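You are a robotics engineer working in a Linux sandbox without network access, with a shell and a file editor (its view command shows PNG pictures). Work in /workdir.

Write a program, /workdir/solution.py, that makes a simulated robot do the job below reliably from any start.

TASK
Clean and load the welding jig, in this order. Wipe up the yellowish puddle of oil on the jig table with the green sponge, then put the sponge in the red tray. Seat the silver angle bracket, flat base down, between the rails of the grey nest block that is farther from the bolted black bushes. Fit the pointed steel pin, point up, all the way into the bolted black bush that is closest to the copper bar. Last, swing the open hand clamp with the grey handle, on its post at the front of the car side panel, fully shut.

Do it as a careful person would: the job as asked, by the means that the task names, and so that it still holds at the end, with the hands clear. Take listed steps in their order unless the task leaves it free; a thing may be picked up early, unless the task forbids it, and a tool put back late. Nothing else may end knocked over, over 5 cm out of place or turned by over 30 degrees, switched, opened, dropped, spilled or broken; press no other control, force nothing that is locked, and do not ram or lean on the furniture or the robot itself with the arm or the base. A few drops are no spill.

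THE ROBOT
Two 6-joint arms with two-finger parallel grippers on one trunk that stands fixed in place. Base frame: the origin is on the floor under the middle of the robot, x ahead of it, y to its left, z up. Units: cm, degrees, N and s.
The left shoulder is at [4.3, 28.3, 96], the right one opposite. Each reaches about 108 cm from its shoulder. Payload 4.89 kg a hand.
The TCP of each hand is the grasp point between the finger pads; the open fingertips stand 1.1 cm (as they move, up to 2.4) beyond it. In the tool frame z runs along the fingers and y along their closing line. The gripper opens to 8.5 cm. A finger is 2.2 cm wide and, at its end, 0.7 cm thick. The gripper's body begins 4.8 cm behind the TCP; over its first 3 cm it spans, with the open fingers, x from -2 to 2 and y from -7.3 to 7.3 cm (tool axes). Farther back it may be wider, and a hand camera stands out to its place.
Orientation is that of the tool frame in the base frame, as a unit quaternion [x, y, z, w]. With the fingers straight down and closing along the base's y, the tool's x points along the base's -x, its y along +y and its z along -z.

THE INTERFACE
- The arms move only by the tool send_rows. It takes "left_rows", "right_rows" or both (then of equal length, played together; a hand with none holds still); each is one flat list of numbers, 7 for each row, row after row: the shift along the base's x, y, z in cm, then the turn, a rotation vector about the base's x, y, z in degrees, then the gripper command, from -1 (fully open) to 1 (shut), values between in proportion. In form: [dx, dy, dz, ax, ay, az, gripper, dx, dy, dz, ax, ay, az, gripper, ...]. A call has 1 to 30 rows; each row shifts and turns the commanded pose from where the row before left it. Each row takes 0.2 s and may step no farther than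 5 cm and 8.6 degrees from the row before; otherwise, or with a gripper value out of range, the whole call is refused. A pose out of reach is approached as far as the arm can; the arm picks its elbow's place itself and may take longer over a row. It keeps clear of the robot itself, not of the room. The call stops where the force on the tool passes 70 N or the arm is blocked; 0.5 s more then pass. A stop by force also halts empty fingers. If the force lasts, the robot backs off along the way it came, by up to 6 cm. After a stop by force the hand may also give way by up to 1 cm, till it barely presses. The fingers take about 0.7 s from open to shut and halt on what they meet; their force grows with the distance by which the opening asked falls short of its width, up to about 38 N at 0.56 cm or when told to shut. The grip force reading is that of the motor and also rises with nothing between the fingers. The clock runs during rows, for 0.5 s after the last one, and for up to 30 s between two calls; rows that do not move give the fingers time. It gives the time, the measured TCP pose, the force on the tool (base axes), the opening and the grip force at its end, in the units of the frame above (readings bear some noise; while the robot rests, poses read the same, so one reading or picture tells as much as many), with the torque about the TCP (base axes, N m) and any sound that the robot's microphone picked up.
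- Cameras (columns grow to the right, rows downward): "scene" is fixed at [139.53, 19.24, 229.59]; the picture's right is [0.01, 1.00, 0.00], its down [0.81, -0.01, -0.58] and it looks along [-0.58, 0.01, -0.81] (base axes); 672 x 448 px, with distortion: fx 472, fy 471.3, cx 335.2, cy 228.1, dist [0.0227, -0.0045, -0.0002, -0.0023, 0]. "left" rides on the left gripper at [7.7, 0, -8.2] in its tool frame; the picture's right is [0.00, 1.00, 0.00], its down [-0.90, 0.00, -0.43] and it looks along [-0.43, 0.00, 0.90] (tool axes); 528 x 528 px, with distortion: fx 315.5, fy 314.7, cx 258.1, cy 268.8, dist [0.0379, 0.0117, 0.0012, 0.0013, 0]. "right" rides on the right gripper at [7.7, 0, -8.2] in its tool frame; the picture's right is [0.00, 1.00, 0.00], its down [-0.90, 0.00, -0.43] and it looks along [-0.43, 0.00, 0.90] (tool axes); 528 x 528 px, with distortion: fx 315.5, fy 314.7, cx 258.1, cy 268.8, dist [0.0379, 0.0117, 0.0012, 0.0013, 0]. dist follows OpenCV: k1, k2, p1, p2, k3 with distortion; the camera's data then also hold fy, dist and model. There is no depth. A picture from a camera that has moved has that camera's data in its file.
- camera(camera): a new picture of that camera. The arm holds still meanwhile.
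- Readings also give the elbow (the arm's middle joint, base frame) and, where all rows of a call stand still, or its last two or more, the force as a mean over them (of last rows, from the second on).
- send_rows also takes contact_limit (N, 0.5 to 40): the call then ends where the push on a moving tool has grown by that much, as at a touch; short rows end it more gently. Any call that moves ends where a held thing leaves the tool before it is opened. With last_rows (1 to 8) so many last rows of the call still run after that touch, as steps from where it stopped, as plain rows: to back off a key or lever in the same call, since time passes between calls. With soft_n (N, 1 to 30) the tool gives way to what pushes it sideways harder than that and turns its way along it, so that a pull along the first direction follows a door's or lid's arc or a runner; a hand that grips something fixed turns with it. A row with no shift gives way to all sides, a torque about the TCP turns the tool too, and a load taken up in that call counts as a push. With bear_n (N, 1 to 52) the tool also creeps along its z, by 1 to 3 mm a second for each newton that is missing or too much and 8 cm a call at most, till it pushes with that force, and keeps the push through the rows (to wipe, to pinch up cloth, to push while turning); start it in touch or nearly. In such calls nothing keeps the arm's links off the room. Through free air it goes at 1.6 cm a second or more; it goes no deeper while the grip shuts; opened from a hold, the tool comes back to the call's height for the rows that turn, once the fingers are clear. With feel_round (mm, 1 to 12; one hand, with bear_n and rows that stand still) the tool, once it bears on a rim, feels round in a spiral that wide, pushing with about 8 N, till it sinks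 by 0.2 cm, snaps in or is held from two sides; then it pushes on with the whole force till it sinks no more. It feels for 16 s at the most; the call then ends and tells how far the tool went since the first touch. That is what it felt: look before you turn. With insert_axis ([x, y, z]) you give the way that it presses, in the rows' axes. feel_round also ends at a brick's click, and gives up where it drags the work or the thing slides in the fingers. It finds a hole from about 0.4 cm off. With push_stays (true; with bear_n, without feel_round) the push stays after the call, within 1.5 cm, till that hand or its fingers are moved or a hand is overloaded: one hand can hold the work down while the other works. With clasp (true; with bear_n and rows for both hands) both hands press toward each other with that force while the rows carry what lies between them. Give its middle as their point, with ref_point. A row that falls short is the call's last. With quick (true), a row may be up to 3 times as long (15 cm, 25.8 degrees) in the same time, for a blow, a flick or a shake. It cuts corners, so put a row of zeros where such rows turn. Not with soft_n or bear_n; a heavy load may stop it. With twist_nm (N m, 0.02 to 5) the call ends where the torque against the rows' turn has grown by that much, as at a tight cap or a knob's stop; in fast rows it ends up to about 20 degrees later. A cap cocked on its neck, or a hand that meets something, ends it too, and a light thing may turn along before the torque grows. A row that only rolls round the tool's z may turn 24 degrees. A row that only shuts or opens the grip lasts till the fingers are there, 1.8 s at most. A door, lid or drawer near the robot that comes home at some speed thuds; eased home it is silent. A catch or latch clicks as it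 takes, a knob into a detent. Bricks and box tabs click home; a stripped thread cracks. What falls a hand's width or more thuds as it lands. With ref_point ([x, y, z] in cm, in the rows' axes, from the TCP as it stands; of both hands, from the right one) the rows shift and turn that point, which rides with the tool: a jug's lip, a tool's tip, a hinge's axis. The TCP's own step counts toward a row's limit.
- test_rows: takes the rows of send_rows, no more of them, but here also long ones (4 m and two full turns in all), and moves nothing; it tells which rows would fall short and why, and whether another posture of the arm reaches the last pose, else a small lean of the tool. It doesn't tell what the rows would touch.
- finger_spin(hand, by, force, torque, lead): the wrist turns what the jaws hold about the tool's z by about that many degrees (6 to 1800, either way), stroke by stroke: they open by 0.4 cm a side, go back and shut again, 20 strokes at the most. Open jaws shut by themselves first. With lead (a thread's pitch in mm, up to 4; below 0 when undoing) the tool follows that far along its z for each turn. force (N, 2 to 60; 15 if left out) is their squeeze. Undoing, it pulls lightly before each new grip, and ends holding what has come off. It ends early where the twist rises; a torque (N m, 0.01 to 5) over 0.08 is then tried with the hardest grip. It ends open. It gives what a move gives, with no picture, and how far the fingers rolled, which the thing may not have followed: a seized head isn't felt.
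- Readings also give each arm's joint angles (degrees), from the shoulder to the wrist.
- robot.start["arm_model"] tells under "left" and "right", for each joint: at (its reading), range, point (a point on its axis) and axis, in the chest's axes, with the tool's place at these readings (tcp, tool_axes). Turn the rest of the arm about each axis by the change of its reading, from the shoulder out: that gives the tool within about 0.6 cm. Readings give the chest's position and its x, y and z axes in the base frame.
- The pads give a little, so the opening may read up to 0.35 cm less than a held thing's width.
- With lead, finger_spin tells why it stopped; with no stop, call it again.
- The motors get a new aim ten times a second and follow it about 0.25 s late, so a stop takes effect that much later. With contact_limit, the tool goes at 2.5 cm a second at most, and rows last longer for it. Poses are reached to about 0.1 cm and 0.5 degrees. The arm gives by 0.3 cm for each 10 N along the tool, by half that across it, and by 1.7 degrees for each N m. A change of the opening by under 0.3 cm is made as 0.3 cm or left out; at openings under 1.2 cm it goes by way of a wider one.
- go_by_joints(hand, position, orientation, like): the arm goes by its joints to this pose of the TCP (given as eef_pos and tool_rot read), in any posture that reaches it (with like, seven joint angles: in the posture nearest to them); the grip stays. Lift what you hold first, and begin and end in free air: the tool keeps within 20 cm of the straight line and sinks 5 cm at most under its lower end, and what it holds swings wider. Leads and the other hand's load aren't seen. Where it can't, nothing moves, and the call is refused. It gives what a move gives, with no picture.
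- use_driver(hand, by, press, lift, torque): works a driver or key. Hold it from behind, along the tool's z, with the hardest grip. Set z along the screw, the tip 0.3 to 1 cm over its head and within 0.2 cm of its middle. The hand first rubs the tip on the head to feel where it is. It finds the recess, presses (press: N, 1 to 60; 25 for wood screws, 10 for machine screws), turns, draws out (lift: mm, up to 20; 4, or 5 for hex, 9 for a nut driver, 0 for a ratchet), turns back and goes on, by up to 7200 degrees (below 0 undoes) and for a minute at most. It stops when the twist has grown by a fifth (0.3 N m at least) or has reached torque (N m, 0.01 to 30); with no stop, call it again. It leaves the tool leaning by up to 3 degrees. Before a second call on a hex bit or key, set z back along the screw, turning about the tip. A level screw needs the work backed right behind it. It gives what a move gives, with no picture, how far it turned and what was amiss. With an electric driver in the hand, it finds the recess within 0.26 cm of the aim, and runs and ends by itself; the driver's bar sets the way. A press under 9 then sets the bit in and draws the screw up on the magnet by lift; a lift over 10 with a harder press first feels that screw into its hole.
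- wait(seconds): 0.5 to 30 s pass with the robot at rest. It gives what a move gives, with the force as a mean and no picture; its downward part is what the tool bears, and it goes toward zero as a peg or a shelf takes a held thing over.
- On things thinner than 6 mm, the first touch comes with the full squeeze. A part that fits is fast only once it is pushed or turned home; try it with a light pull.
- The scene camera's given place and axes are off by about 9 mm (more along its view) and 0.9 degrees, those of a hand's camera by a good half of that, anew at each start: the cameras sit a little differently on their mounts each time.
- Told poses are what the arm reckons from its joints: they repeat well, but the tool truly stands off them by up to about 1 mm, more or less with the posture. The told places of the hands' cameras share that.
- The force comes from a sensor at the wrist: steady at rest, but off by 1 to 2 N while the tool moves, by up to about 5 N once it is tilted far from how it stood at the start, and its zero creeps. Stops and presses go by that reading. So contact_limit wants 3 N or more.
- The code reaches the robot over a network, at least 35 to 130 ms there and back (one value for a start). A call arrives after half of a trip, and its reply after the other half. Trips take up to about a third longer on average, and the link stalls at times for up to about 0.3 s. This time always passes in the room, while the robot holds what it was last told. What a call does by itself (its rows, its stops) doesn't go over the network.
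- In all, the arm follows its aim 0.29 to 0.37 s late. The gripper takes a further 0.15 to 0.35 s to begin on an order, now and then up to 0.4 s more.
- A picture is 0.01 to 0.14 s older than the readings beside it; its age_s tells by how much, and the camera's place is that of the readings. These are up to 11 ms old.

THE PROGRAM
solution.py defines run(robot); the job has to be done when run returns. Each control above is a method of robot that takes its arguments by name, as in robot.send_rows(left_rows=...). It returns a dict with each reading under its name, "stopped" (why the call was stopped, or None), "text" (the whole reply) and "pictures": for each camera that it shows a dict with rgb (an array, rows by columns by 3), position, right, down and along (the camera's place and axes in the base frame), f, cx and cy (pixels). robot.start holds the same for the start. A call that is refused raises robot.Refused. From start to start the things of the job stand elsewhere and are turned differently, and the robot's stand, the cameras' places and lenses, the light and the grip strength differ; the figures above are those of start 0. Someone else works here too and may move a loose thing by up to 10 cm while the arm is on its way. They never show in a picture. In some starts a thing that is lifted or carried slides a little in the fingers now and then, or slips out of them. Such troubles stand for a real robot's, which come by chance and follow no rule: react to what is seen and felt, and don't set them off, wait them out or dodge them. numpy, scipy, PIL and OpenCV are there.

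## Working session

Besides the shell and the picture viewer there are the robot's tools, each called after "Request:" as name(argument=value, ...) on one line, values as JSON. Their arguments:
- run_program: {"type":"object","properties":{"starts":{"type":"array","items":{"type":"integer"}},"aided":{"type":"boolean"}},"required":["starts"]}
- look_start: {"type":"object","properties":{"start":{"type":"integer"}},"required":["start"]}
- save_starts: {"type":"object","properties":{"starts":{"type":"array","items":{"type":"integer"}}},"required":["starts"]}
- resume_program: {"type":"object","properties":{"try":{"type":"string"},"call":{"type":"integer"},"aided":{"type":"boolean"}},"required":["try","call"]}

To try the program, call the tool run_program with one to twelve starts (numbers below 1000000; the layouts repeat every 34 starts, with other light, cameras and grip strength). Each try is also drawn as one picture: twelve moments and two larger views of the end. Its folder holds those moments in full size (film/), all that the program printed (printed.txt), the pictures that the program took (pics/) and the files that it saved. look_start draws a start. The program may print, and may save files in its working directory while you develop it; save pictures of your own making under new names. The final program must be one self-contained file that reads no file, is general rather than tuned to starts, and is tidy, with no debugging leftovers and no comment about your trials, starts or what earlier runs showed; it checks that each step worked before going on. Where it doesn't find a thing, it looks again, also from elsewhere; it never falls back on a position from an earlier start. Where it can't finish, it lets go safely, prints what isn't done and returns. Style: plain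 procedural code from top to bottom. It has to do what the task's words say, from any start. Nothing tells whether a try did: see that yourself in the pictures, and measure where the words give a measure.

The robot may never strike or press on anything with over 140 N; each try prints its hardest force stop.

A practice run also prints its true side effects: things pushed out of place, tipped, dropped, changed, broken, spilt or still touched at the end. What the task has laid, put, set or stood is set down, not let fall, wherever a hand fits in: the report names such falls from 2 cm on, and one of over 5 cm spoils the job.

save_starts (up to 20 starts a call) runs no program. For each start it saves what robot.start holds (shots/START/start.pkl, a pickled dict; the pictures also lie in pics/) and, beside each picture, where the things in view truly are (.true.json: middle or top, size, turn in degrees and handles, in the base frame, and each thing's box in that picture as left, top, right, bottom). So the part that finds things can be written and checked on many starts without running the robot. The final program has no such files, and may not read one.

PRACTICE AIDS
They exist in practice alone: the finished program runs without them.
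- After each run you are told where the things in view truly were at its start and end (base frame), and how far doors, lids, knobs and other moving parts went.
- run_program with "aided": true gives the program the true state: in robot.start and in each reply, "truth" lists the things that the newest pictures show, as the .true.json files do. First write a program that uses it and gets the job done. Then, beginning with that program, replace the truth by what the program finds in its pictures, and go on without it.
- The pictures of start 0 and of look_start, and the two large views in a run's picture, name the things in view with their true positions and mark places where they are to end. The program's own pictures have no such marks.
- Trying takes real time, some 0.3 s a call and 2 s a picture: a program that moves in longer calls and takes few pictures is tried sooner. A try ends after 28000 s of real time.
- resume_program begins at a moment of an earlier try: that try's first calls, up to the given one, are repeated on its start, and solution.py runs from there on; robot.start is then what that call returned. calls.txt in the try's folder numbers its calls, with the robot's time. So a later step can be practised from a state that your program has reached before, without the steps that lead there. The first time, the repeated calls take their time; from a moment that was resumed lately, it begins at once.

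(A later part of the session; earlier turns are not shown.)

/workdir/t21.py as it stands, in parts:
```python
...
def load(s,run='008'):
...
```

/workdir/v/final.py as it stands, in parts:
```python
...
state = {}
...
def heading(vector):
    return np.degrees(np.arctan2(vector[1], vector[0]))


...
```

```bash
cd /workdir && cat runs/038_start3462/calls.txt | sed -n 84,115p | cut -c1-200; cat replay.py t62.py; ls shots | head -50; cat dev/rec.py
```

```text
84 111.1 s camera
85 113.4 s send_rows
86 113.5 s camera
87 114.7 s send_rows
88 117.8 s send_rows
89 117.8 s camera
90 119.0 s send_rows
91 119.9 s send_rows
92 120.8 s send_rows
93 121.7 s send_rows
94 122.6 s send_rows
95 123.5 s send_rows
96 124.4 s send_rows
97 125.3 s send_rows
98 126.9 s send_rows
99 127.8 s send_rows
100 127.9 s camera
101 129.1 s send_rows
102 130.0 s send_rows
103 130.8 s send_rows
104 132.6 s send_rows
105 133.7 s send_rows
106 133.8 s camera
107 135.0 s send_rows
108 135.9 s send_rows
109 136.8 s send_rows
110 137.7 s send_rows
111 138.6 s send_rows
112 139.5 s send_rows
113 141.2 s send_rows
114 142.3 s send_rows
115 142.4 s camera
# replay a recorded dev try against a solution file; reports memory, cpu, and whether the calls are the same
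import sys,pickle,glob,resource,time,numpy as np,cv2,runpy
d=sys.argv[2]; log=pickle.load(open(d+'/log.pkl','rb'))
def peak(): return resource.getrusage(resource.RUSAGE_SELF).ru_maxrss//1024
P={k:iter(sorted(glob.glob(f'{d}/pics/*_{k}.png'))) for k in('left','right','scene')}
def withpics(i,r):
    r=dict(r); r['pictures']={k:dict(p,rgb=cv2.imread(next(P[k]))[...,::-1].copy()) for k,p in r.get('pictures',{}).items()}; return r
class R:
    class Refused(Exception): pass
    def __init__(s): s.i=0; s.start=withpics(0,log[0][2]); s.pk=0; s.dev=0; s.t=time.process_time()
    def __getattr__(s,n):
        def f(**k):
            s.i+=1; m,kk,r=log[s.i]
            if m!=n: print('DIVERGED',s.i,n,m); raise SystemExit
            for a in('right_rows','left_rows'):
                if a in k and len(k[a])==len(kk[a]): s.dev=max(s.dev,np.abs(np.subtract(k[a],kk[a])).reshape(-1,7).sum(0).max())
            dt=time.process_time()-s.t
            if peak()>s.pk+15 or dt>3: s.pk=peak(); print(s.i,n,'rss',rss(),'peak',s.pk,'cpu %.1f'%dt)
            r=withpics(s.i,r); s.t=time.process_time(); return r
        return f
g=runpy.run_path(sys.argv[1]); print('after import',rss()); r=R(); t=time.process_time(); g['run'](r); print('calls',r.i,len(log)-1,'peak',peak(),'cpu',round(time.process_time()-t),'max dev',r.dev)
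exec(open('t21.py').read().split("if __name__")[0])
def loadend(d):
    st=pickle.load(open(d+'/state.pkl','rb')); log=pickle.load(open(d+'/log.pkl','rb'))
    state.clear(); state.update(st); state['robot']=Fake(); state['held']=None
    fp=st['fixedposes']; state['fixed']=list(zip([COPPER,NEST,NEST,BUSH,BUSH],fp)); nest,bush=fp[1],fp[3]; V=direction(st['back']); U=np.cross(V,Z); O=at_height(nest[0],st['table'])
    state['room']=[(BACK_OF_JIG,(O,turn((st['back']-90)*Z))),(CLAMP_POST,(at_height(O-28*U+11*V,117.5),turn((st['back']-90)*Z)))]
    rd={}; last=max(i for i,x in enumerate(log) if x[0]=='camera')
    for n,k,r in log[:last]:
        if n!='test_rows': rd.update(r)
    state['readings']=rd; state['aims']={h:tool_pose(h) for h in('left','right')}; return nest,bush
if __name__=='__main__':
  for s in (126,134,103):
    nest,bush=loadend(f'runs/025_start{s}'); pose=state['things']['pin']; G=pin_grips('right',pose)
    def gap(g):
        t=compose(pose,g); w=roomy_opening('pin',g); P=np.vstack([placed(hand_points(w),t)+l*way_out(t) for l in(0,1.5,3)]); return round(min(gap_to(neighbours('pin'),P).min(),P[:,2].min()-state['table']),1)
    print(s,[gap(g) for g in G]); T=ways_to_take('pin',pose,G); print('  ',[(round(angle_between(t[1][1][:,2],-Z)),round(plan('right',t,8.0)[1])) for t in T], np.linalg.norm(pose[0][:2]-state['arms']['right']['points'][0][:2]))
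0
1
10
11
12
13
14
15
16
17
18
19
2
20
21
22
23
24
25
26
27
28
29
3
30
31
32
33
34
35
36
37
38
39
4
5
6
7
8
9

import pickle as _pk, time as _tm, traceback as _tb
np.set_printoptions(precision=2,suppress=True,linewidth=170)
_run=run; _out=[]
def trace(*w): _out.append('[%d] '%(len(state['robot'].log)-1)+' '.join(str(np.round(x,2)) if isinstance(x,(float,np.floating)) else str(x) for x in w))
class _Rec:
    def __init__(s,robot): s._r=robot; s.start=robot.start; s.Refused=robot.Refused; s.log=[('start',{},s._strip(robot.start))]; s.tr={}
    def _strip(s,r): return {**r,'pictures':{k:{a:b for a,b in p.items() if a!='rgb'} for k,p in r.get('pictures',{}).items()}} if isinstance(r,dict) else r
    def __getattr__(s,n):
        def f(**k):
            r=getattr(s._r,n)(**k); s.log.append((n,k,s._strip(r)))
            if n!='test_rows' and r.get('stopped') and 'as much as was asked' not in r['stopped'] and 'it sank' not in r['stopped']: trace('STOP:',r['stopped'])
            for l in r.get('text','').splitlines():
                if n!='test_rows' and not l.startswith(('left_','right_','chest','clock','right joints','left joints','taken','stopped')): trace('TEXT:',l)
                if n=='test_rows' and 'short' in l: trace('test:',l[:130])
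            for t in r.get('truth',[]):
                if 'centre' in t and 'clamp' not in t['name']:
                    c=np.array(t['centre']); o=s.tr.get(t['name'])
                    if o is not None and np.linalg.norm(c-o)>.5 and not (state.get('held') and state['held'] in t['name']): trace('TRUTH moved',t['name'],o,c,t.get('yaw'),t.get('tilt'))
                    s.tr[t['name']]=c
                    if n=='camera' and not state.get('held') and ('gusset' in t['name'] or 'locating' in t['name']) and (s.tr.get('c'+t['name']) is None or np.linalg.norm(c-s.tr['c'+t['name']])>.3): s.tr['c'+t['name']]=c; trace('TRUTH seen',t['name'],c,t.get('yaw'),t.get('tilt'))
                    if n=='camera' and state.get('held') and state['held'] in t['name']:
                        h=k['camera']; P=held_pose(h); T=tool_pose(h)
                        trace('   truth held',(c-middle_of(MODELS[state['held']],P))@T[1],'yaw',t.get('yaw'),'tilt',t.get('tilt'),'est yaw',round(heading(P[1][:,0]),1),'tilt',round(angle_between(P[1][:,2],Z),1))
            return r
        return f
def run(robot):
    r=_Rec(robot); t=_tm.process_time(); end='ok'
    try: _run(r)
    except Exception as e: _out.append(_tb.format_exc()); end='EXC '+repr(e)
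    _pk.dump(r.log,open('log.pkl','wb')); open('out.txt','w').write('\n'.join(_out)+'\n')
    _pk.dump({k:v for k,v in state.items() if k not in('robot','readings','fixed','room')}|{'fixedposes':[p for m,p in state['fixed']]},open('state.pkl','wb'))
    print(end,'cpu',round(_tm.process_time()-t),'MB',__import__('resource').getrusage(0).ru_maxrss//1024)
```

View /workdir/runs/038_start3462/pics/100_right.png

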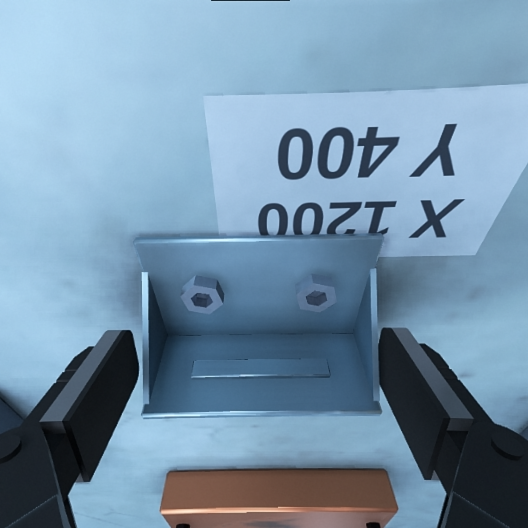

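```bash
cd /workdir && cat src/20_vision.py; sed -n 1,200p src/40_survey.py; head -30 t21.py; ls shots/28; python3 -c "
import json
for t in json.load(open('shots/28/pics/000_scene.true.json')) if True else []: print(t)
" 2>&1 | cut -c1-250 | head -30
```

```text
# ---------------------------------------------------------------- cameras

SLOPE_UNIT = np.float32(1 / 128)  # The maps of a picture are kept as small integers, to spare memory.


def make_view(name, picture):
    """A picture with its camera's data and the maps that the edge search needs."""
    left, _, right = np.linalg.svd(np.array([picture["right"], picture["down"], picture["along"]]).T)
    rgb = np.asarray(picture["rgb"], np.uint8)
    smooth = cv2.GaussianBlur(np.sqrt(rgb + np.float32(12)) * 24, (0, 0), 0.8)
    slopes = [np.int16(np.round(cv2.Sobel(smooth, cv2.CV_32F, *order, ksize=1) / 2 / SLOPE_UNIT))
              for order in ((1, 0), (0, 1))]
    return dict(name=name, rgb=rgb, slopes=slopes, told=(np.array(picture["position"], float), left @ right),
                focal=np.array([picture["f"], picture.get("fy", picture["f"])]),
                centre=np.array([picture["cx"], picture["cy"]]),
                dist=np.array(picture.get("dist", np.zeros(5)), float),
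                clear=np.ones(rgb.shape[:2], np.uint8))


def camera_pose(view, mount=None):
    """The told pose of the camera, corrected by the measured error of its mount."""
    mount = state["mounts"][view["name"]] if mount is None else mount
    return compose(view["told"], (mount[:3], turn(mount[3:])))


def project(view, points, mount=None):
    eye, axes = camera_pose(view, mount)
    local = (np.asarray(points) - eye) @ axes
    depth = np.maximum(local[..., 2], 0.1)
    x, y = np.clip(local[..., 0] / depth, -3, 3), np.clip(local[..., 1] / depth, -3, 3)
    k1, k2, p1, p2, k3 = view["dist"]
    r2 = np.minimum(x * x + y * y, 2.5)
    radial = 1 + r2 * (k1 + r2 * (k2 + r2 * k3))
    return np.stack([x * radial + 2 * p1 * x * y + p2 * (r2 + 2 * x * x),
                     y * radial + p1 * (r2 + 2 * y * y) + 2 * p2 * x * y], axis=-1) * view["focal"] + view["centre"]


def rays(view, pixels):
    eye, axes = camera_pose(view)
    ideal = (np.reshape(pixels, (-1, 1, 2)) - view["centre"]) / view["focal"]
    ideal = cv2.undistortPoints(ideal, np.eye(3), view["dist"]).reshape(-1, 2)
    along = np.c_[ideal, np.ones(len(ideal))] @ axes.T
    return eye, along / np.linalg.norm(along, axis=1, keepdims=True)


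def on_level(view, pixels, height):
    eye, along = rays(view, pixels)
    return eye + along * (height - eye[2]) / np.minimum(along[:, 2:], -1e-3)


def sample(image, pixels):
    """Image values at an array (rows by columns by 2) of pixel places; zero outside."""
    return cv2.remap(image, pixels.astype(np.float32), None, cv2.INTER_LINEAR)


def in_sight(view, points):
    pixels = project(view, np.atleast_2d(points))
    return sample(view["clear"], pixels[None])[0] > 0


def cover(view, corners, margin=5):
    """Mark the part of a picture that a convex solid hides."""
    outline = cv2.convexHull(project(view, corners).round().astype(np.int32))
    cv2.fillConvexPoly(view["clear"], outline, 0)
    cv2.polylines(view["clear"], [outline], True, 0, margin)


def cover_gripper(view, tool, opening):
    half, tip = opening / 2, fingertip_reach(opening)
    solids = [box((-2, 2), (-3.8, 3.8), (-7.5, -4.8))]
    for side in (-1, 1):
        solids.append(box((-1.1, 1.1), (side * half, side * (half + 0.75)), (tip - 3.8, tip)))
        solids.append(box((-1.4, 1.4), (side * (half + 0.3), side * (half + 1.5)), (tip - 5.5, tip - 2.2)))
        solids.append(np.vstack([box((-1.9, 1.9), (side * half, side * (half + 2.8)), (tip - 4.6, tip - 5.5)),
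                                 box((-1.9, 1.9), (side * 0.9, side * 6.5), (-8.0,))]))
    for corners in solids:
        cover(view, corners @ tool[1].T + tool[0])
    view["clear"][:3] = view["clear"][-3:] = view["clear"][:, :3] = view["clear"][:, -3:] = 0


# ---------------------------------------------------------------- fitting models to edges

def outline(model, pose, view, others=()):
    """Visible edge samples of a placed model: model points, pixels, image normals and weights."""
    eye = camera_pose(view)[0]
    index = visible_edges(model, (eye - pose[0]) @ pose[1])
    world = model["points"][index] @ pose[1].T + pose[0]
    keep = np.ones(len(index), bool) if view["clear"] is None or not len(index) else in_sight(view, world)
    for other, (place, axes) in others:
        keep &= ~hidden(other, (world - place) @ axes, (eye - place) @ axes)
    index, world = index[keep], world[keep]
    pixels = project(view, world)
    along = (project(view, world + 0.05 * model["tangents"][index] @ pose[1].T) - pixels) / 0.05
    scale = np.linalg.norm(along, axis=1) + 1e-9
    normals = np.c_[-along[:, 1], along[:, 0]] / scale[:, None]
    return model["points"][index], pixels, normals, scale * model["lengths"][index]


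def edge_strength(view, pixels, normals):
    """Contrast across the normals, less the contrast along them, at pixels (samples by steps by 2)."""
    tangents = np.c_[normals[:, 1], -normals[:, 0]]
    along_x, along_y = [sum(SLOPE_UNIT * sample(slope, pixels + shift * tangents[:, None])
                            for shift in (-1.3, 0, 1.3)) / 3 for slope in view["slopes"]]
    across = along_x * normals[:, None, :1] + along_y * normals[:, None, 1:]
    along = along_x * tangents[:, None, :1] + along_y * tangents[:, None, 1:]
    return np.sqrt(np.mean(across ** 2, axis=2)), np.sqrt(np.mean(along ** 2, axis=2))


def match_edges(view, pixels, normals, reach):
    """Distance along each normal to the likeliest edge in the picture, and how clear that edge is (0 to 1)."""
    steps = np.arange(-reach - 1, reach + 1.01, 0.5)
    across, along = edge_strength(view, pixels[:, None] + steps[:, None] * normals[:, None], normals)
    clarity = np.clip((across - 1.5 * along - 0.5) / (across + 3), 0, 1)
    peaks = (across[:, 1:-1] >= across[:, :-2]) & (across[:, 1:-1] > across[:, 2:])
    merit = peaks * clarity[:, 1:-1] * np.exp(-0.5 * (steps[1:-1] / (0.7 * reach)) ** 2)
    rows, best = np.arange(len(pixels)), merit.argmax(axis=1) + 1
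    before, peak, after = across[rows, best - 1], across[rows, best], across[rows, best + 1]
    fine = np.clip(0.5 * (after - before) / np.maximum(2 * peak - before - after, 1e-6), -0.5, 0.5)
    return steps[best] + 0.5 * fine, clarity[rows, best] * (merit.max(axis=1) > 0)


def fit(model, pose, views, freedom, reaches=(6, 4, 3, 2, 2), others=()):
    """Refine a pose on the edges in the views; returns it with the share of its outline that was found.

    Each row of freedom is a way in which the pose may change (shift and turn, base axes).
    """
    freedom = np.array(freedom, float)
    score = 0.0
    for reach in reaches:
        slopes, gaps, weights, lengths = [], [], [], []
        for view in views:
            points, pixels, normals, length = outline(model, pose, view, others)
            if len(points) < 5:
                continue
            gap, clarity = match_edges(view, pixels, normals, reach)
            arms = points @ pose[1].T
            moves = [way[:3] + np.cross(np.radians(way[3:]), arms) for way in freedom]
            slopes.append(np.array([np.sum((project(view, pose[0] + arms + 0.01 * move) - pixels) * normals, axis=1)
                                    for move in moves]).T / 0.01)
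            gaps.append(gap), weights.append(clarity), lengths.append(length)
        if not gaps:
            return pose, 0.0
        slopes, gaps, weights, lengths = map(np.concatenate, (slopes, gaps, weights, lengths))
        step = np.zeros(len(freedom))
        for _ in range(6):
            trust = weights * lengths / (1 + ((gaps - slopes @ step) / (0.3 * reach)) ** 2)
            step = np.linalg.solve(slopes.T @ (slopes * trust[:, None]) + 2 * np.eye(len(step)),
                                   slopes.T @ (trust * gaps))
        change = step @ freedom
        pose = pose[0] + change[:3], turn(change[3:]) @ pose[1]
        found = np.minimum(2 * weights, 1) * np.exp(-0.5 * (gaps - slopes @ step) ** 2)
        score = found @ lengths / (lengths.sum() + 30)
    return pose, score


def best_of(results):
    return max(results, key=lambda result: result[1])


SLIDING = np.eye(6)[[0, 1]]
SHIFTING = np.eye(6)[[0, 1, 2]]
ON_TABLE = np.eye(6)[[0, 1, 5]]
LEVEL = np.eye(6)[[0, 1, 2, 5]]
ANY_WAY = np.eye(6)


# ---------------------------------------------------------------- the survey

def first_look(views):
    """Rough places of the sponge and the tray, from the pictures of all cameras."""
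    turns = ((None, 0), ("right", 0), ("left", 0), ("right", 45), ("left", -45), ("right", -90), ("left", 90))
    for hand, twist in turns:
        if hand:
            place, axes = state["aims"][hand]
            travel(hand, (place + Z * (twist == 0), turn(twist * Z) @ axes))
            views = views + [look(hand)] + [look("scene")] * (twist == 0)
        sponge, tray = spot_in_space(views, "green", 62), spot_in_space(views, "red", 210)
        if sponge is not None and tray is not None and abs(sponge[2] - tray[2]) < 10:
            return sponge, tray
    raise Trouble("the sponge and the tray are not in sight")


def overview(hand, ends, back):
    """Pictures from high above the front strip of the table, between two of its places."""
    return [look_at(hand, at_height(place + 12 * direction(back), state["table"]), 46, back, 0, -10) for place in ends]


def blue_dots(view):
    """Pixels of the small blue dots, to a fraction of a pixel."""
    dots = []
    redness = tints(view)[..., 0]
    for blob in blobs(view, "cyan", 3):
        if blob["whole"] and blob["area"] < 900:
            patch = cv2.circle(np.zeros(redness.shape, np.uint8), blob["middle"].round().astype(int).tolist(),
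                               int(np.sqrt(blob["area"]) + 3), 1, -1) > 0
            values = redness[patch]
            depth = np.clip((np.percentile(values, 70) - values) / np.ptp(values) - 0.25, 0, 0.4)
            dots.append(np.average(np.argwhere(patch), axis=0, weights=depth + 1e-9)[::-1])
    return dots


def find_nests(views):
    """Both nest blocks, by the blue dots in their pockets."""
    points = []
    for first, second in itertools.combinations(views, 2):
        for a, b in itertools.product(blue_dots(first), blue_dots(second)):
            point, miss = meeting_point([(first, a), (second, b)])
            if miss < 1.0 and abs(point[2] - state["table"] - NEST_HEIGHT) < 8 \
                    and all(np.linalg.norm(point - other) > 8 for other in points):
                points.append(point)
    return points


def calibrate(hand, views, dots):
    """Find the error of the hand camera's mount, and the dots' true places, from many views of the dots."""
    sightings = [(view, k, pixel) for view in views for pixel in blue_dots(view) for k, dot in enumerate(dots)
                 if np.linalg.norm(on_level(view, pixel, dot[2])[0] - dot) < 4]

    def misfit(values):
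        places = values[6:].reshape(-1, 3)
        errors = [(project(view, places[k], values[:6]) - pixel) * np.linalg.norm(places[k] - view["told"][0])
                  / view["focal"][0] / 0.04 for view, k, pixel in sightings]
        return np.r_[np.ravel(errors), values[:6] / 0.5, (places[0, 2] - places[1, 2]) / 0.05]

    result = least_squares(misfit, np.r_[state["mounts"][hand], np.ravel(dots)], loss="soft_l1", f_scale=2)
    state["mounts"][hand] = result.x[:6]
    dots = result.x[6:].reshape(-1, 3)
    state["table"] = dots[:, 2].mean() - NEST_HEIGHT - 0.05
    return dots, len(sightings), np.median(np.abs(result.fun)) * 0.04


def away_from_robot(a, b):
    """Heading, square to the line through two places, that leads away from the robot."""
    square = np.cross(b - a, Z)
    return heading(square * np.sign(square @ a))


def fit_nest(dot, views):
    near = [view for view in views if in_sight(view, dot)[0]]
    guesses = [(dot - 0.05 * Z, turn(yaw * Z)) for yaw in range(0, 180, 6)]
    return search(NEST, guesses, near, grid(0.4, 0, 0, 0), 0.4, ON_TABLE, keep=3)[0]


def find_copper(views):
    for view in views:
        for blob in blobs(view, "copper", 200):
            centre, yaw, length, width = lay_patch(view, blob, state["table"] + 2.5)
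            if blob["whole"] and 12 < length < 20 and 3.5 < width < 9:
                return fit(COPPER, (at_height(centre, state["table"]), turn(yaw * Z)), [view], ON_TABLE, (9, 6, 3))[0]
    return None


def find_bushes(views, middle):
    """The black bushes that are bolted to the table, found among the dark patches."""
    places, bushes = [], []
    for view in views:
        dark = cv2.distanceTransform(cv2.morphologyEx(colour_mask(view, "black"), cv2.MORPH_CLOSE, np.ones((3, 3))),
                                     cv2.DIST_L2, 5)
        for pixel in np.argwhere((dark > 5) & (dark == cv2.dilate(dark, np.ones((15, 15))))):
            place = on_level(view, pixel[::-1], state["table"] + 2)[0]
            distance = np.linalg.norm(place - view["told"][0])
            if distance < 75 and -35 < (place - middle) @ direction(state["back"]) < 12 \
                    and 1.3 < dark[tuple(pixel)] * distance / view["focal"][0] < 3.0 \
                    and all(np.linalg.norm(place - other) > 2.5 for other in places):
                places.append(place)
    for place in places:
        near = sorted([view for view in views if in_sight(view, place)[0]],
                      key=lambda view: np.linalg.norm(place - view["told"][0]))[:3]
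        guesses = [(at_height(place, state["table"]), turn(yaw * Z)) for yaw in range(0, 180, 15)]
        pose, score = search(BUSH, guesses, near, grid(0.25, 2, 2, 0), 0.25, ON_TABLE, keep=3)[0]
        if score > 0.45 and all(np.linalg.norm(pose[0] - other[0]) > 3 for other in bushes):
            bushes.append(pose)
    return bushes


def survey(first_views):
    """Find the fixed parts of the jig and calibrate the camera of the hand that works on the table."""
    sponge, tray = first_look(first_views)
    state["table"] = sponge[2] - 2
    hand = min(state["arms"], key=lambda name: np.linalg.norm(state["arms"][name]["points"][0] - sponge))
    back, along = away_from_robot(sponge, tray), unit(flat(sponge - tray))
    views = overview(hand, [(sponge + tray) / 2, sponge + 8 * along], back)
    dots = find_nests(views)
    for place in (sponge - 10 * along, sponge + 22 * along, tray):
        if len(dots) < 2:
            views += overview(hand, [place], back)
            dots = find_nests(views)
    if len(dots) != 2:
        raise Trouble("the two nest blocks were not found")

    state["table"] = np.mean(dots, axis=0)[2] - NEST_HEIGHT
    back = away_from_robot(*dots)
    dots.sort(key=lambda dot: np.linalg.norm(dot - state["arms"][hand]["points"][0]))
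    state["room"] = [(BACK_OF_JIG, (at_height(dots[0], state["table"]), turn((back - 90) * Z)))]
    close = [look_at(hand, dots[k], distance, back + twist, lean, ahead) for k, distance, twist, lean, ahead in (
        (1, 24, 0, 25, -20), (1, 23, -80, 0, -10), (0, 24, -150, 20, 0), (0, 22, 0, 35, -5), (0, 24, 60, 0, -22))]
    dots, count, error = calibrate(hand, views + close, dots)
    trace("calibration", state["mounts"][hand], dots.ravel(), count, error)
    if count < 6 or error > 0.1:
        raise Trouble("the hand camera could not be calibrated")
    state["back"] = away_from_robot(*dots)
    nests = [fit_nest(dot, close)[0] for dot in dots]

    views += close
    middle, along = dots.mean(axis=0), unit(dots[1] - dots[0])
    for place in (middle, dots[1] + 16 * along, dots[0] - 16 * along, dots[1] + 30 * along):
        views.append(look_at(hand, at_height(place, state["table"]), 36, state["back"], 10))
        copper, bushes = find_copper(views), find_bushes(views, middle)
        if copper is not None and len(bushes) >= 2:
            break
    if copper is None or not bushes:
        raise Trouble("the copper bar or the bushes were not found")
    bushes.sort(key=lambda bush: np.linalg.norm(bush[0] - copper[0]))
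    nests.sort(key=lambda nest: -min(np.linalg.norm(nest[0] - bush[0]) for bush in bushes))
    state["fixed"] = [(COPPER, copper)] + [(NEST, nest) for nest in nests] + [(BUSH, bush) for bush in bushes]
    state["strip"] = [at_height(middle - 20 * direction(state["back"]) + shift * along, state["table"])
                      for shift in (-32, 0, 28)]
    state["front"] = at_height(middle + 11 * direction(state["back"]), state["table"] + 46)
    state["things"] = {"sponge": (sponge, np.eye(3)), "tray": (tray, np.eye(3))}
    for name in MODELS:
        found = recognise(name, views[:2])
        if found:
            state["things"][name] = found
    return hand, nests[0], bushes[0], views[:2]
from dv import *
use('00','10','11','2','30','40','50','60','65','70','75','80','90'); exec(open('dvv.py').read())
class Fake:
    Refused=Exception
    def test_rows(s,**k): return {'text':''}
def load(s,run='008'):
    d=f'runs/{run}_start{s}'; st=pickle.load(open(d+'/state.pkl','rb')); log=pickle.load(open(d+'/log.pkl','rb'))
    state.clear(); state.update(st); state['robot']=Fake(); state['held']=None; state['blocked']=[]
    fp=st['fixedposes']; state['fixed']=list(zip([COPPER,NEST,NEST,BUSH,BUSH],fp))
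    nest,bush=fp[1],fp[3]; V=direction(st['back']); U=np.cross(V,Z); O=at_height(nest[0],st['table'])
    state['room']=[(BACK_OF_JIG,(O,turn((st['back']-90)*Z))),(CLAMP_POST,(at_height(O-28*U+11*V,117.5),turn((st['back']-90)*Z)))]
    rd={}
    for n,k,r in log[:60]:
        if n!='test_rows': rd.update(r)
    state['readings']=rd; state['aims']={h:tool_pose(h) for h in('left','right')}
    J=turn((st['back']-90)*Z)
    state['things']=dict(tray=(O-24*U-16*V,J),sponge=(O-24*U-16*V+.3*Z,J),bracket=(O+21*U-11*V,J),pin=(O+35*U-13*V,J))
    state['free places']=[O+21*U-26*V,O+U-18*V]
    return nest,bush,O,U,V,J
def goto(pose):
    path,e=plan('right',[pose]); j=follow('right',path,joint_angles('right'))[1]
    a=np.array(state['readings']['right_joint angles']); a[state['arms']['right']['moving']]=j; state['readings']['right_joint angles']=a; state['aims']['right']=pose
def desc(name,pose,stops):
    if stops is None: return 'NONE'
    g=compose(invert(pose),stops[1])
    return 'th%.1f lean %d->%d yaw %d->%d ease %d n%d hmax %.1f'%(thickness(name,g),angle_between(stops[1][1][:,2],-Z),angle_between(stops[-1][1][:,2],-Z),heading(-stops[1][1][:,0]),heading(-stops[-1][1][:,0]),plan('right',stops)[1],len(stops),max(s[0][2] for s in stops[2:])-stops[1][0][2])
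if __name__=='__main__':
  for s in (0,1,15,24,28,29,32):
    nest,bush,O,U,V,J=load(s)
    goto(looking_pose(state['things']['bracket'][0],tool_turn(state['back']),27,-14))
pics
start.pkl
time_s
things
```

View /workdir/runs/038_start3462/pics/119_right.png

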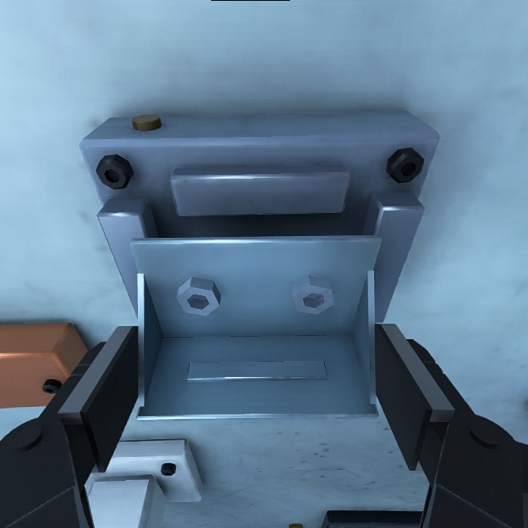

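Request:
save_starts(starts=[3462])

```text
shots/3462: start.pkl, pics/000_scene.true.json, pics/000_right.true.json, pics/000_left.true.json
```

```bash
cd /workdir && cat > t66.py <<'E'
exec(open('t21.py').read().split("if __name__")[0])
d='runs/038_start3462'
st=pickle.load(open(d+'/state.pkl','rb')); log=pickle.load(open(d+'/log.pkl','rb'))
for p in st['fixedposes']: print(p[0],heading(p[1][:,0]))
print(st['table'],st['mounts'])
for i in range(84,185):
    n,k,r=log[i]
    if n=='send_rows' and k.get('contact_limit'):
        print(i,np.array(r['right_eef_pos']),np.array(r['right_contact_force']),np.array(r['right_moment']),r['right_gripper_width'])
E
python3 t66.py; cat dv.py dvv.py; sed -n 1,259p src/30_arm.py
```

```text
[ 69.57 -56.61  70.96] 90.01879295329621
[ 59.93 -36.12  73.98] 89.90786609317803
[ 59.93 -76.13  73.94] 89.90154070177252
[ 57.9  -92.24  70.96] 90.01469329946748
[  57.91 -100.28   70.96] 90.14757068076138
70.96306144457336 {'left': array([0., 0., 0., 0., 0., 0.]), 'right': array([ 0.1 ,  0.22,  0.3 ,  0.15, -0.1 ,  0.56]), 'scene': array([0., 0., 0., 0., 0., 0.])}
98 [ 60.77 -36.23  78.02] [ 0.4  0.2 -2.2] [-0.01  0.01  0.  ] 8.0
104 [ 60.75 -36.19  77.95] [-0.6  0.7 -0.7] [-0.16 -0.18 -0.01] 8.0
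113 [ 60.61 -36.1   77.97] [-0.2  0.8 -1.2] [-0.1  -0.12  0.01] 8.0
124 [ 60.85 -36.23  77.96] [-0.2  0.7 -0.2] [-0.13 -0.05  0.  ] 8.0
135 [ 60.71 -36.1   77.51] [-0.7  0.9 -0.5] [-0.13 -0.08 -0.02] 8.0
142 [ 60.73 -36.26  77.96] [-0.6  1.4 -1.1] [-0.22 -0.16 -0.03] 8.0
153 [ 60.53 -36.18  77.94] [-0.4  0.8 -0.2] [-0.15 -0.11  0.01] 8.0
165 [ 60.91 -36.23  77.96] [-0.8  0.9 -0.3] [-0.17 -0.14 -0.02] 8.0
174 [ 60.81 -35.99  77.56] [-0.5  0.2 -1.9] [-0.04 -0.08  0.  ] 8.0
182 [ 60.73 -36.45  77.95] [ 0.   0.3 -1.1] [-0.05 -0.12  0.02] 8.0
# offline helpers
import pickle,glob,sys,time,json
from mont import mont
def use(*names):
    g=sys._getframe(1).f_globals
    for n in names:
        for f in glob.glob(f'/workdir/src/{n}*.py'): exec(compile(open(f).read(),f,'exec'),g); exec(compile(open(f).read(),f,'exec'),globals()) if False else None
np.set_printoptions(precision=2,suppress=True,linewidth=170)
state['mounts']={k:np.zeros(6) for k in('left','right','scene')}; state['held']=None
def tool_of(view):
    a=np.radians(25.5); C=np.array([[0,1,0],[-np.cos(a),0,-np.sin(a)],[-np.sin(a),0,np.cos(a)]]).T
    R=view['told'][1]@C.T; return view['told'][0]-R@CAMERA_ON_TOOL,R
def oldviews(d,openings={}):
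    out=[]
    for i,f in enumerate(sorted(glob.glob(f'{d}/snap*.pkl'))):
        r=pickle.load(open(f,'rb')); v=make_view(r['cam'],r['pictures'][r['cam']]); v['truth']=r.get('truth')
        if r['cam']!='scene': cover_gripper(v,tool_of(v),openings.get(i,8.53))
        out.append(v)
    return out
def show(view,items,centre,half,size=500,txt='',mask=True):
    u,v=project(view,centre); k=size/(2*half)
    M=np.array([[k,0,size/2-k*u],[0,k,size/2-k*v]]); rgb=255*(view['rgb']/255)**.75
    if mask: rgb=rgb+(view['clear']==0)[...,None]*np.array([35,0,0])
    im=cv2.warpAffine(np.clip(rgb,0,255).astype(np.uint8),M,(size,size),flags=cv2.INTER_CUBIC)
    for model,pose in items:
        _,px,_,_=outline(model,pose,view)
        for q in px@M[:,:2].T+M[:,2]: cv2.circle(im,(int(q[0]*16),int(q[1]*16)),14,(255,0,0),-1,cv2.LINE_AA,4)
    cv2.putText(im,txt,(5,20),0,0.6,(255,0,255),2); return im
def runviews(d,only=None):
    log=pickle.load(open(f'{d}/log.pkl','rb')); out=[]; rd={}; state['arms']={'left':0,'right':0}; state['readings']=rd
    files=sorted(glob.glob(f'{d}/pics/*.png')); files=[f for f in files if not f.split('/')[-1].startswith('000')]; k=0
    for i,(n,kw,r) in enumerate(log):
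        if n=='test_rows': continue
        rd.update(r)
        for c,p in r['pictures'].items():
            if i==0: f=f'{d}/pics/000_{c}.png'
            else: f=files[k]; k+=1; assert f.endswith(c+'.png')
            if only is not None and i not in only: continue
            v=view_of(c,dict(p,rgb=cv2.imread(f)[:,:,::-1])); v['truth']={t['name']:t for t in r.get('truth',[])}; v['call']=i; v['file']=f
            if c!='scene': v['tool']=tool_pose(c); v['opening']=opening(c)
            out.append(v)
    return out


# ---------------------------------------------------------------- the arms' reach

def read_arm(start, hand):
    """The six moving joints of an arm in the base frame, from the robot's own model."""
    model = start["arm_model"][hand]
    chest, axes = np.array(start["chest position"]), np.array(start["chest axes"])
    moving = [k for k, (low, high) in enumerate(model["range"]) if high > low]
    return dict(moving=moving, at=np.array(model["at"])[moving], limits=np.array(model["range"])[moving],
                points=np.array(model["point"])[moving] @ axes + chest,
                axes=np.array([unit(model["axis"][k]) for k in moving]) @ axes,
                tool=(np.array(model["tcp"]) @ axes + chest,
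                      Rotation.from_matrix((np.array(model["tool_axes"]) @ axes).T).as_matrix()))


def arm_chain(hand, joints):
    """Tool pose, joint places and joint axes at these joint angles."""
    arm = state["arms"][hand]
    moved, points, axes = (np.zeros(3), np.eye(3)), [], []
    for point, axis, change in zip(arm["points"], arm["axes"], joints - arm["at"]):
        points.append(moved[0] + moved[1] @ point)
        axes.append(moved[1] @ axis)
        rotation = turn(axis * change)
        moved = compose(moved, (point - rotation @ point, rotation))
    return compose(moved, arm["tool"]), np.array(points), np.array(axes)


def solve_arm(hand, pose, joints):
    """Joint angles near the given ones that reach pose, with the joints' places; None if there are none."""
    for _ in range(15):
        tool, points, axes = arm_chain(hand, joints)
        error = np.r_[pose[0] - tool[0], 20 * cv2.Rodrigues(pose[1] @ tool[1].T)[0].ravel()]
        if np.linalg.norm(error) < 0.1:
            return joints, points
        rates = np.c_[np.cross(axes, tool[0] - points), 20 * axes]
        step = np.degrees(np.linalg.solve(rates @ rates.T + 0.5 * np.eye(6), rates @ error))
        joints = joints + step * min(1, 20 / np.abs(step).max())
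    return None


def joint_ease(hand, joints):
    """Degrees to the nearest joint limit, to the stretched elbow or to the straight wrist."""
    limits = state["arms"][hand]["limits"]
    return min((joints - limits[:, 0]).min(), (limits[:, 1] - joints).min(), joints[2] - 12,
               abs(wrap(joints[4], 180)) - 10)


def gap_to(obstacles, points):
    """Distance (a lower bound) from each point to the nearest of the placed models."""
    gaps = np.full(len(points), 99.0)
    for model, (place, axes) in obstacles:
        local = (points - place) @ axes
        for faces in model["hulls"]:
            gaps = np.minimum(gaps, (local @ faces[:, :3].T + faces[:, 3]).max(axis=1))
    return gaps


def arm_balls(pose, joint_places):
    """Centres and radii of balls round the forearm, the wrist and the camera; the last four are the fingers."""
    forearm = np.linspace(joint_places[2], joint_places[3], 5)
    centres = np.vstack([forearm, joint_places[4:], placed(HAND_BALLS[:, :3], pose)])
    return centres, np.r_[np.full(7, 6.0), HAND_BALLS[:, 3]]


def room_gap(balls, other_arm):
    """Least distance from an arm to the table, the posts, the car panel and the other arm."""
    centres, radii = balls
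    to_room = np.minimum(centres[:, 2] - state["table"], gap_to(state["room"], centres)) - radii
    to_arm = np.linalg.norm(centres[:, None] - other_arm[0], axis=2) - radii[:, None] - other_arm[1]
    return min(to_room[:-4].min(), to_arm.min() - 2, centres[:7, 2].min() - state["table"] - LEAST_WRIST_HEIGHT)


def between(start, goal, step=4.0, other_way=False):
    """Poses along the straight line to goal, with the tool's lean and its spin blended separately."""
    leans, spins = [], []
    for _, axes in (start, goal):
        lean = swing(-Z, axes[:, 2])
        leans.append(turn_vector(lean))
        spins.append(heading((lean.T @ axes @ FINGERS_DOWN)[:, 0]))
    spin = wrap(spins[1] - spins[0])
    spin -= 360 * np.sign(spin) * other_way
    count = int(max(np.linalg.norm(goal[0] - start[0]) / step,
                    (abs(spin) + np.linalg.norm(leans[1] - leans[0])) / 7.5)) + 1
    return [(start[0] + (goal[0] - start[0]) * share,
             turn(leans[0] + (leans[1] - leans[0]) * share) @ turn((spins[0] + spin * share) * Z) @ FINGERS_DOWN)
            for share in np.arange(1, count + 1) / count]


def follow(hand, poses, joints):
    """The arm's least ease along these poses (below zero: it cannot go there) and its last joint angles."""
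    other = "left" if hand == "right" else "right"
    ease, other_arm = 99.0, arm_balls(*arm_chain(other, joint_angles(other))[:2])
    for pose in poses:
        solved = solve_arm(hand, pose, joints)
        if solved is None:
            return -99.0, joints
        joints = solved[0]
        here = min(joint_ease(hand, joints), 8 * room_gap(arm_balls(pose, solved[1]), other_arm))
        ease = min(ease, here)
        if here < -5:
            break
    return ease, joints


def plan(hand, stops, step=4.0):
    """A path from where the hand is through the stops, with its ease at and after the first stop."""
    pose, joints, path, least = state["aims"][hand], joint_angles(hand), [], 99.0
    for number, stop in enumerate(stops):
        for other_way in (False, True):
            leg = between(pose, stop, step, other_way)
            ease, reached = follow(hand, leg, joints)
            if ease > -5 or angle_between(pose[1][:, 0], stop[1][:, 0]) < 5:
                break
        if number == 0 and ease > -5:
            ease = follow(hand, [stop], reached)[0]
        pose, joints, path, least = stop, reached, path + leg, min(least, ease)
        if least < 0:
            break
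    return path, least


def rows_along(hand, path):
    rows = []
    for before, after in zip([state["aims"][hand]] + path, path):
        rows += [*(after[0] - before[0]), *turn_vector(after[1] @ before[1].T), state["grips"][hand]]
    return {hand + "_rows": [float(value) for value in rows]}


def robot_allows(hand, path):
    """Ask the robot whether the arm keeps clear of its own body along a path."""
    picks = np.unique(np.linspace(0, len(path) - 1, 30).round().astype(int))
    try:
        return "fall short" not in state["robot"].test_rows(**rows_along(hand, [path[k] for k in picks]))["text"]
    except state["robot"].Refused:
        return False


def easiest(hand, options, enough=15):
    """Of several lists of stops, in order of liking, the first that is easy for the arm, else the easiest."""
    harder = []
    for stops in options:
        path, ease = plan(hand, stops, 8.0)
        if ease >= enough and robot_allows(hand, path):
            return stops
        if 0 < ease < enough:
            harder.append((ease, stops, path))
    for _, stops, path in sorted(harder, key=lambda option: -option[0]):
        if robot_allows(hand, path):
            return stops
    return None


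# ---------------------------------------------------------------- moving

def note(reply):
    state["readings"].update(reply)
    return reply


def tool_pose(hand):
    readings = state["readings"]
    return np.array(readings[hand + "_eef_pos"]), Rotation.from_quat(readings[hand + "_tool_rot"]).as_matrix()


def held_pose(hand):
    return compose(tool_pose(hand), state["grasp"])


def joint_angles(hand):
    return np.array(state["readings"][hand + "_joint angles"])[state["arms"][hand]["moving"]]


def opening(hand):
    return state["readings"][hand + "_gripper_width"]


def send(hand, path, **options):
    """Play a list of poses; returns why the hand stopped on the way, or None."""
    for first in range(0, len(path), 30):
        part, start = path[first:first + 30], state["aims"][hand]
        reply = note(state["robot"].send_rows(**rows_along(hand, part), **options))
        stopped = reply["stopped"] or ("out of reach" if "out of reach" in reply["text"] else None)
        measured, state["aims"][hand] = tool_pose(hand), part[-1]
        if stopped and "row's line" in stopped and np.allclose(start[1], part[-1][1], atol=1e-3):
            line = unit(part[-1][0] - start[0])
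            state["aims"][hand] = shifted(start, line * (line @ (measured[0] - start[0])))
        elif stopped or "bear_n" in options or "soft_n" in options:
            state["aims"][hand] = measured
        if stopped and "left the tool" in stopped:
            raise Mishap("the held thing slipped out")
        if stopped:
            return stopped
    return None


def move(hand, goal, step=3.0, **options):
    """A short straight move; returns why the hand stopped on the way, or None."""
    return send(hand, between(state["aims"][hand], goal, step), **options)


def travel(hand, *stops, step=4.0):
    """A free move through the stops, which has to be within reach and has to arrive."""
    path, ease = plan(hand, stops, step)
    if ease < -5:
        raise Trouble("a place is out of the arm's reach")
    stopped = send(hand, path)
    if stopped:
        raise Trouble(f"the {hand} hand did not arrive: {stopped}")


def set_opening(hand, width):
    state["grips"][hand] = float(np.clip(1 - 2 * width / FULL_OPENING, -1, 1))
    send(hand, [state["aims"][hand]])


def view_of(name, picture):
    view = make_view(name, picture)
    if name in state["arms"]:
        cover_gripper(view, tool_pose(name), opening(name))
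        if state["held"] == "sponge":
            cover(view, placed(SPONGE["corners"], held_pose(name)), 15)
    return view


def look(name):
    """A new picture, with the parts that the gripper hides marked."""
    return view_of(name, state["robot"].camera(camera=name)["pictures"][name])


def looking_pose(target, axes, distance, ahead=-12.0):
    """Tool pose that shows target from this distance, ahead degrees below the middle of the picture."""
    angle = np.radians(CAMERA_TILT + ahead)
    return target - axes @ (CAMERA_ON_TOOL + distance * np.array([-np.sin(angle), 0, np.cos(angle)])), axes


def outward(hand, point):
    """Heading from the arm's foot to a point."""
    return heading(point - state["arms"][hand]["points"][0])


def rise(hand, height):
    here = state["aims"][hand]
    if here[0][2] < height - 0.1:
        move(hand, (at_height(here[0], height), here[1]))


def look_at(hand, target, distance, yaw, lean=0, ahead=-12.0):
    """Take a picture of target from the reachable pose that is nearest to this yaw and lean."""
    rise(hand, state["table"] + CRUISING_HEIGHT - 2)
    changes, options = itertools.product((0, 15, 30, 45), (0, 25, -25, 50, -50)), []
    for more, twist in sorted(changes, key=lambda change: change[0] + abs(change[1])):
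        pose = looking_pose(target, tool_turn(yaw + twist, lean + more, outward(hand, target)), distance, ahead)
        options.append([(at_height(pose[0], max(pose[0][2], state["table"] + CRUISING_HEIGHT)), pose[1])])
    stops = easiest(hand, options, 8)
    if stops is None:
        raise Trouble("no reachable place to look from")
    travel(hand, *stops)
    return look(hand)
```

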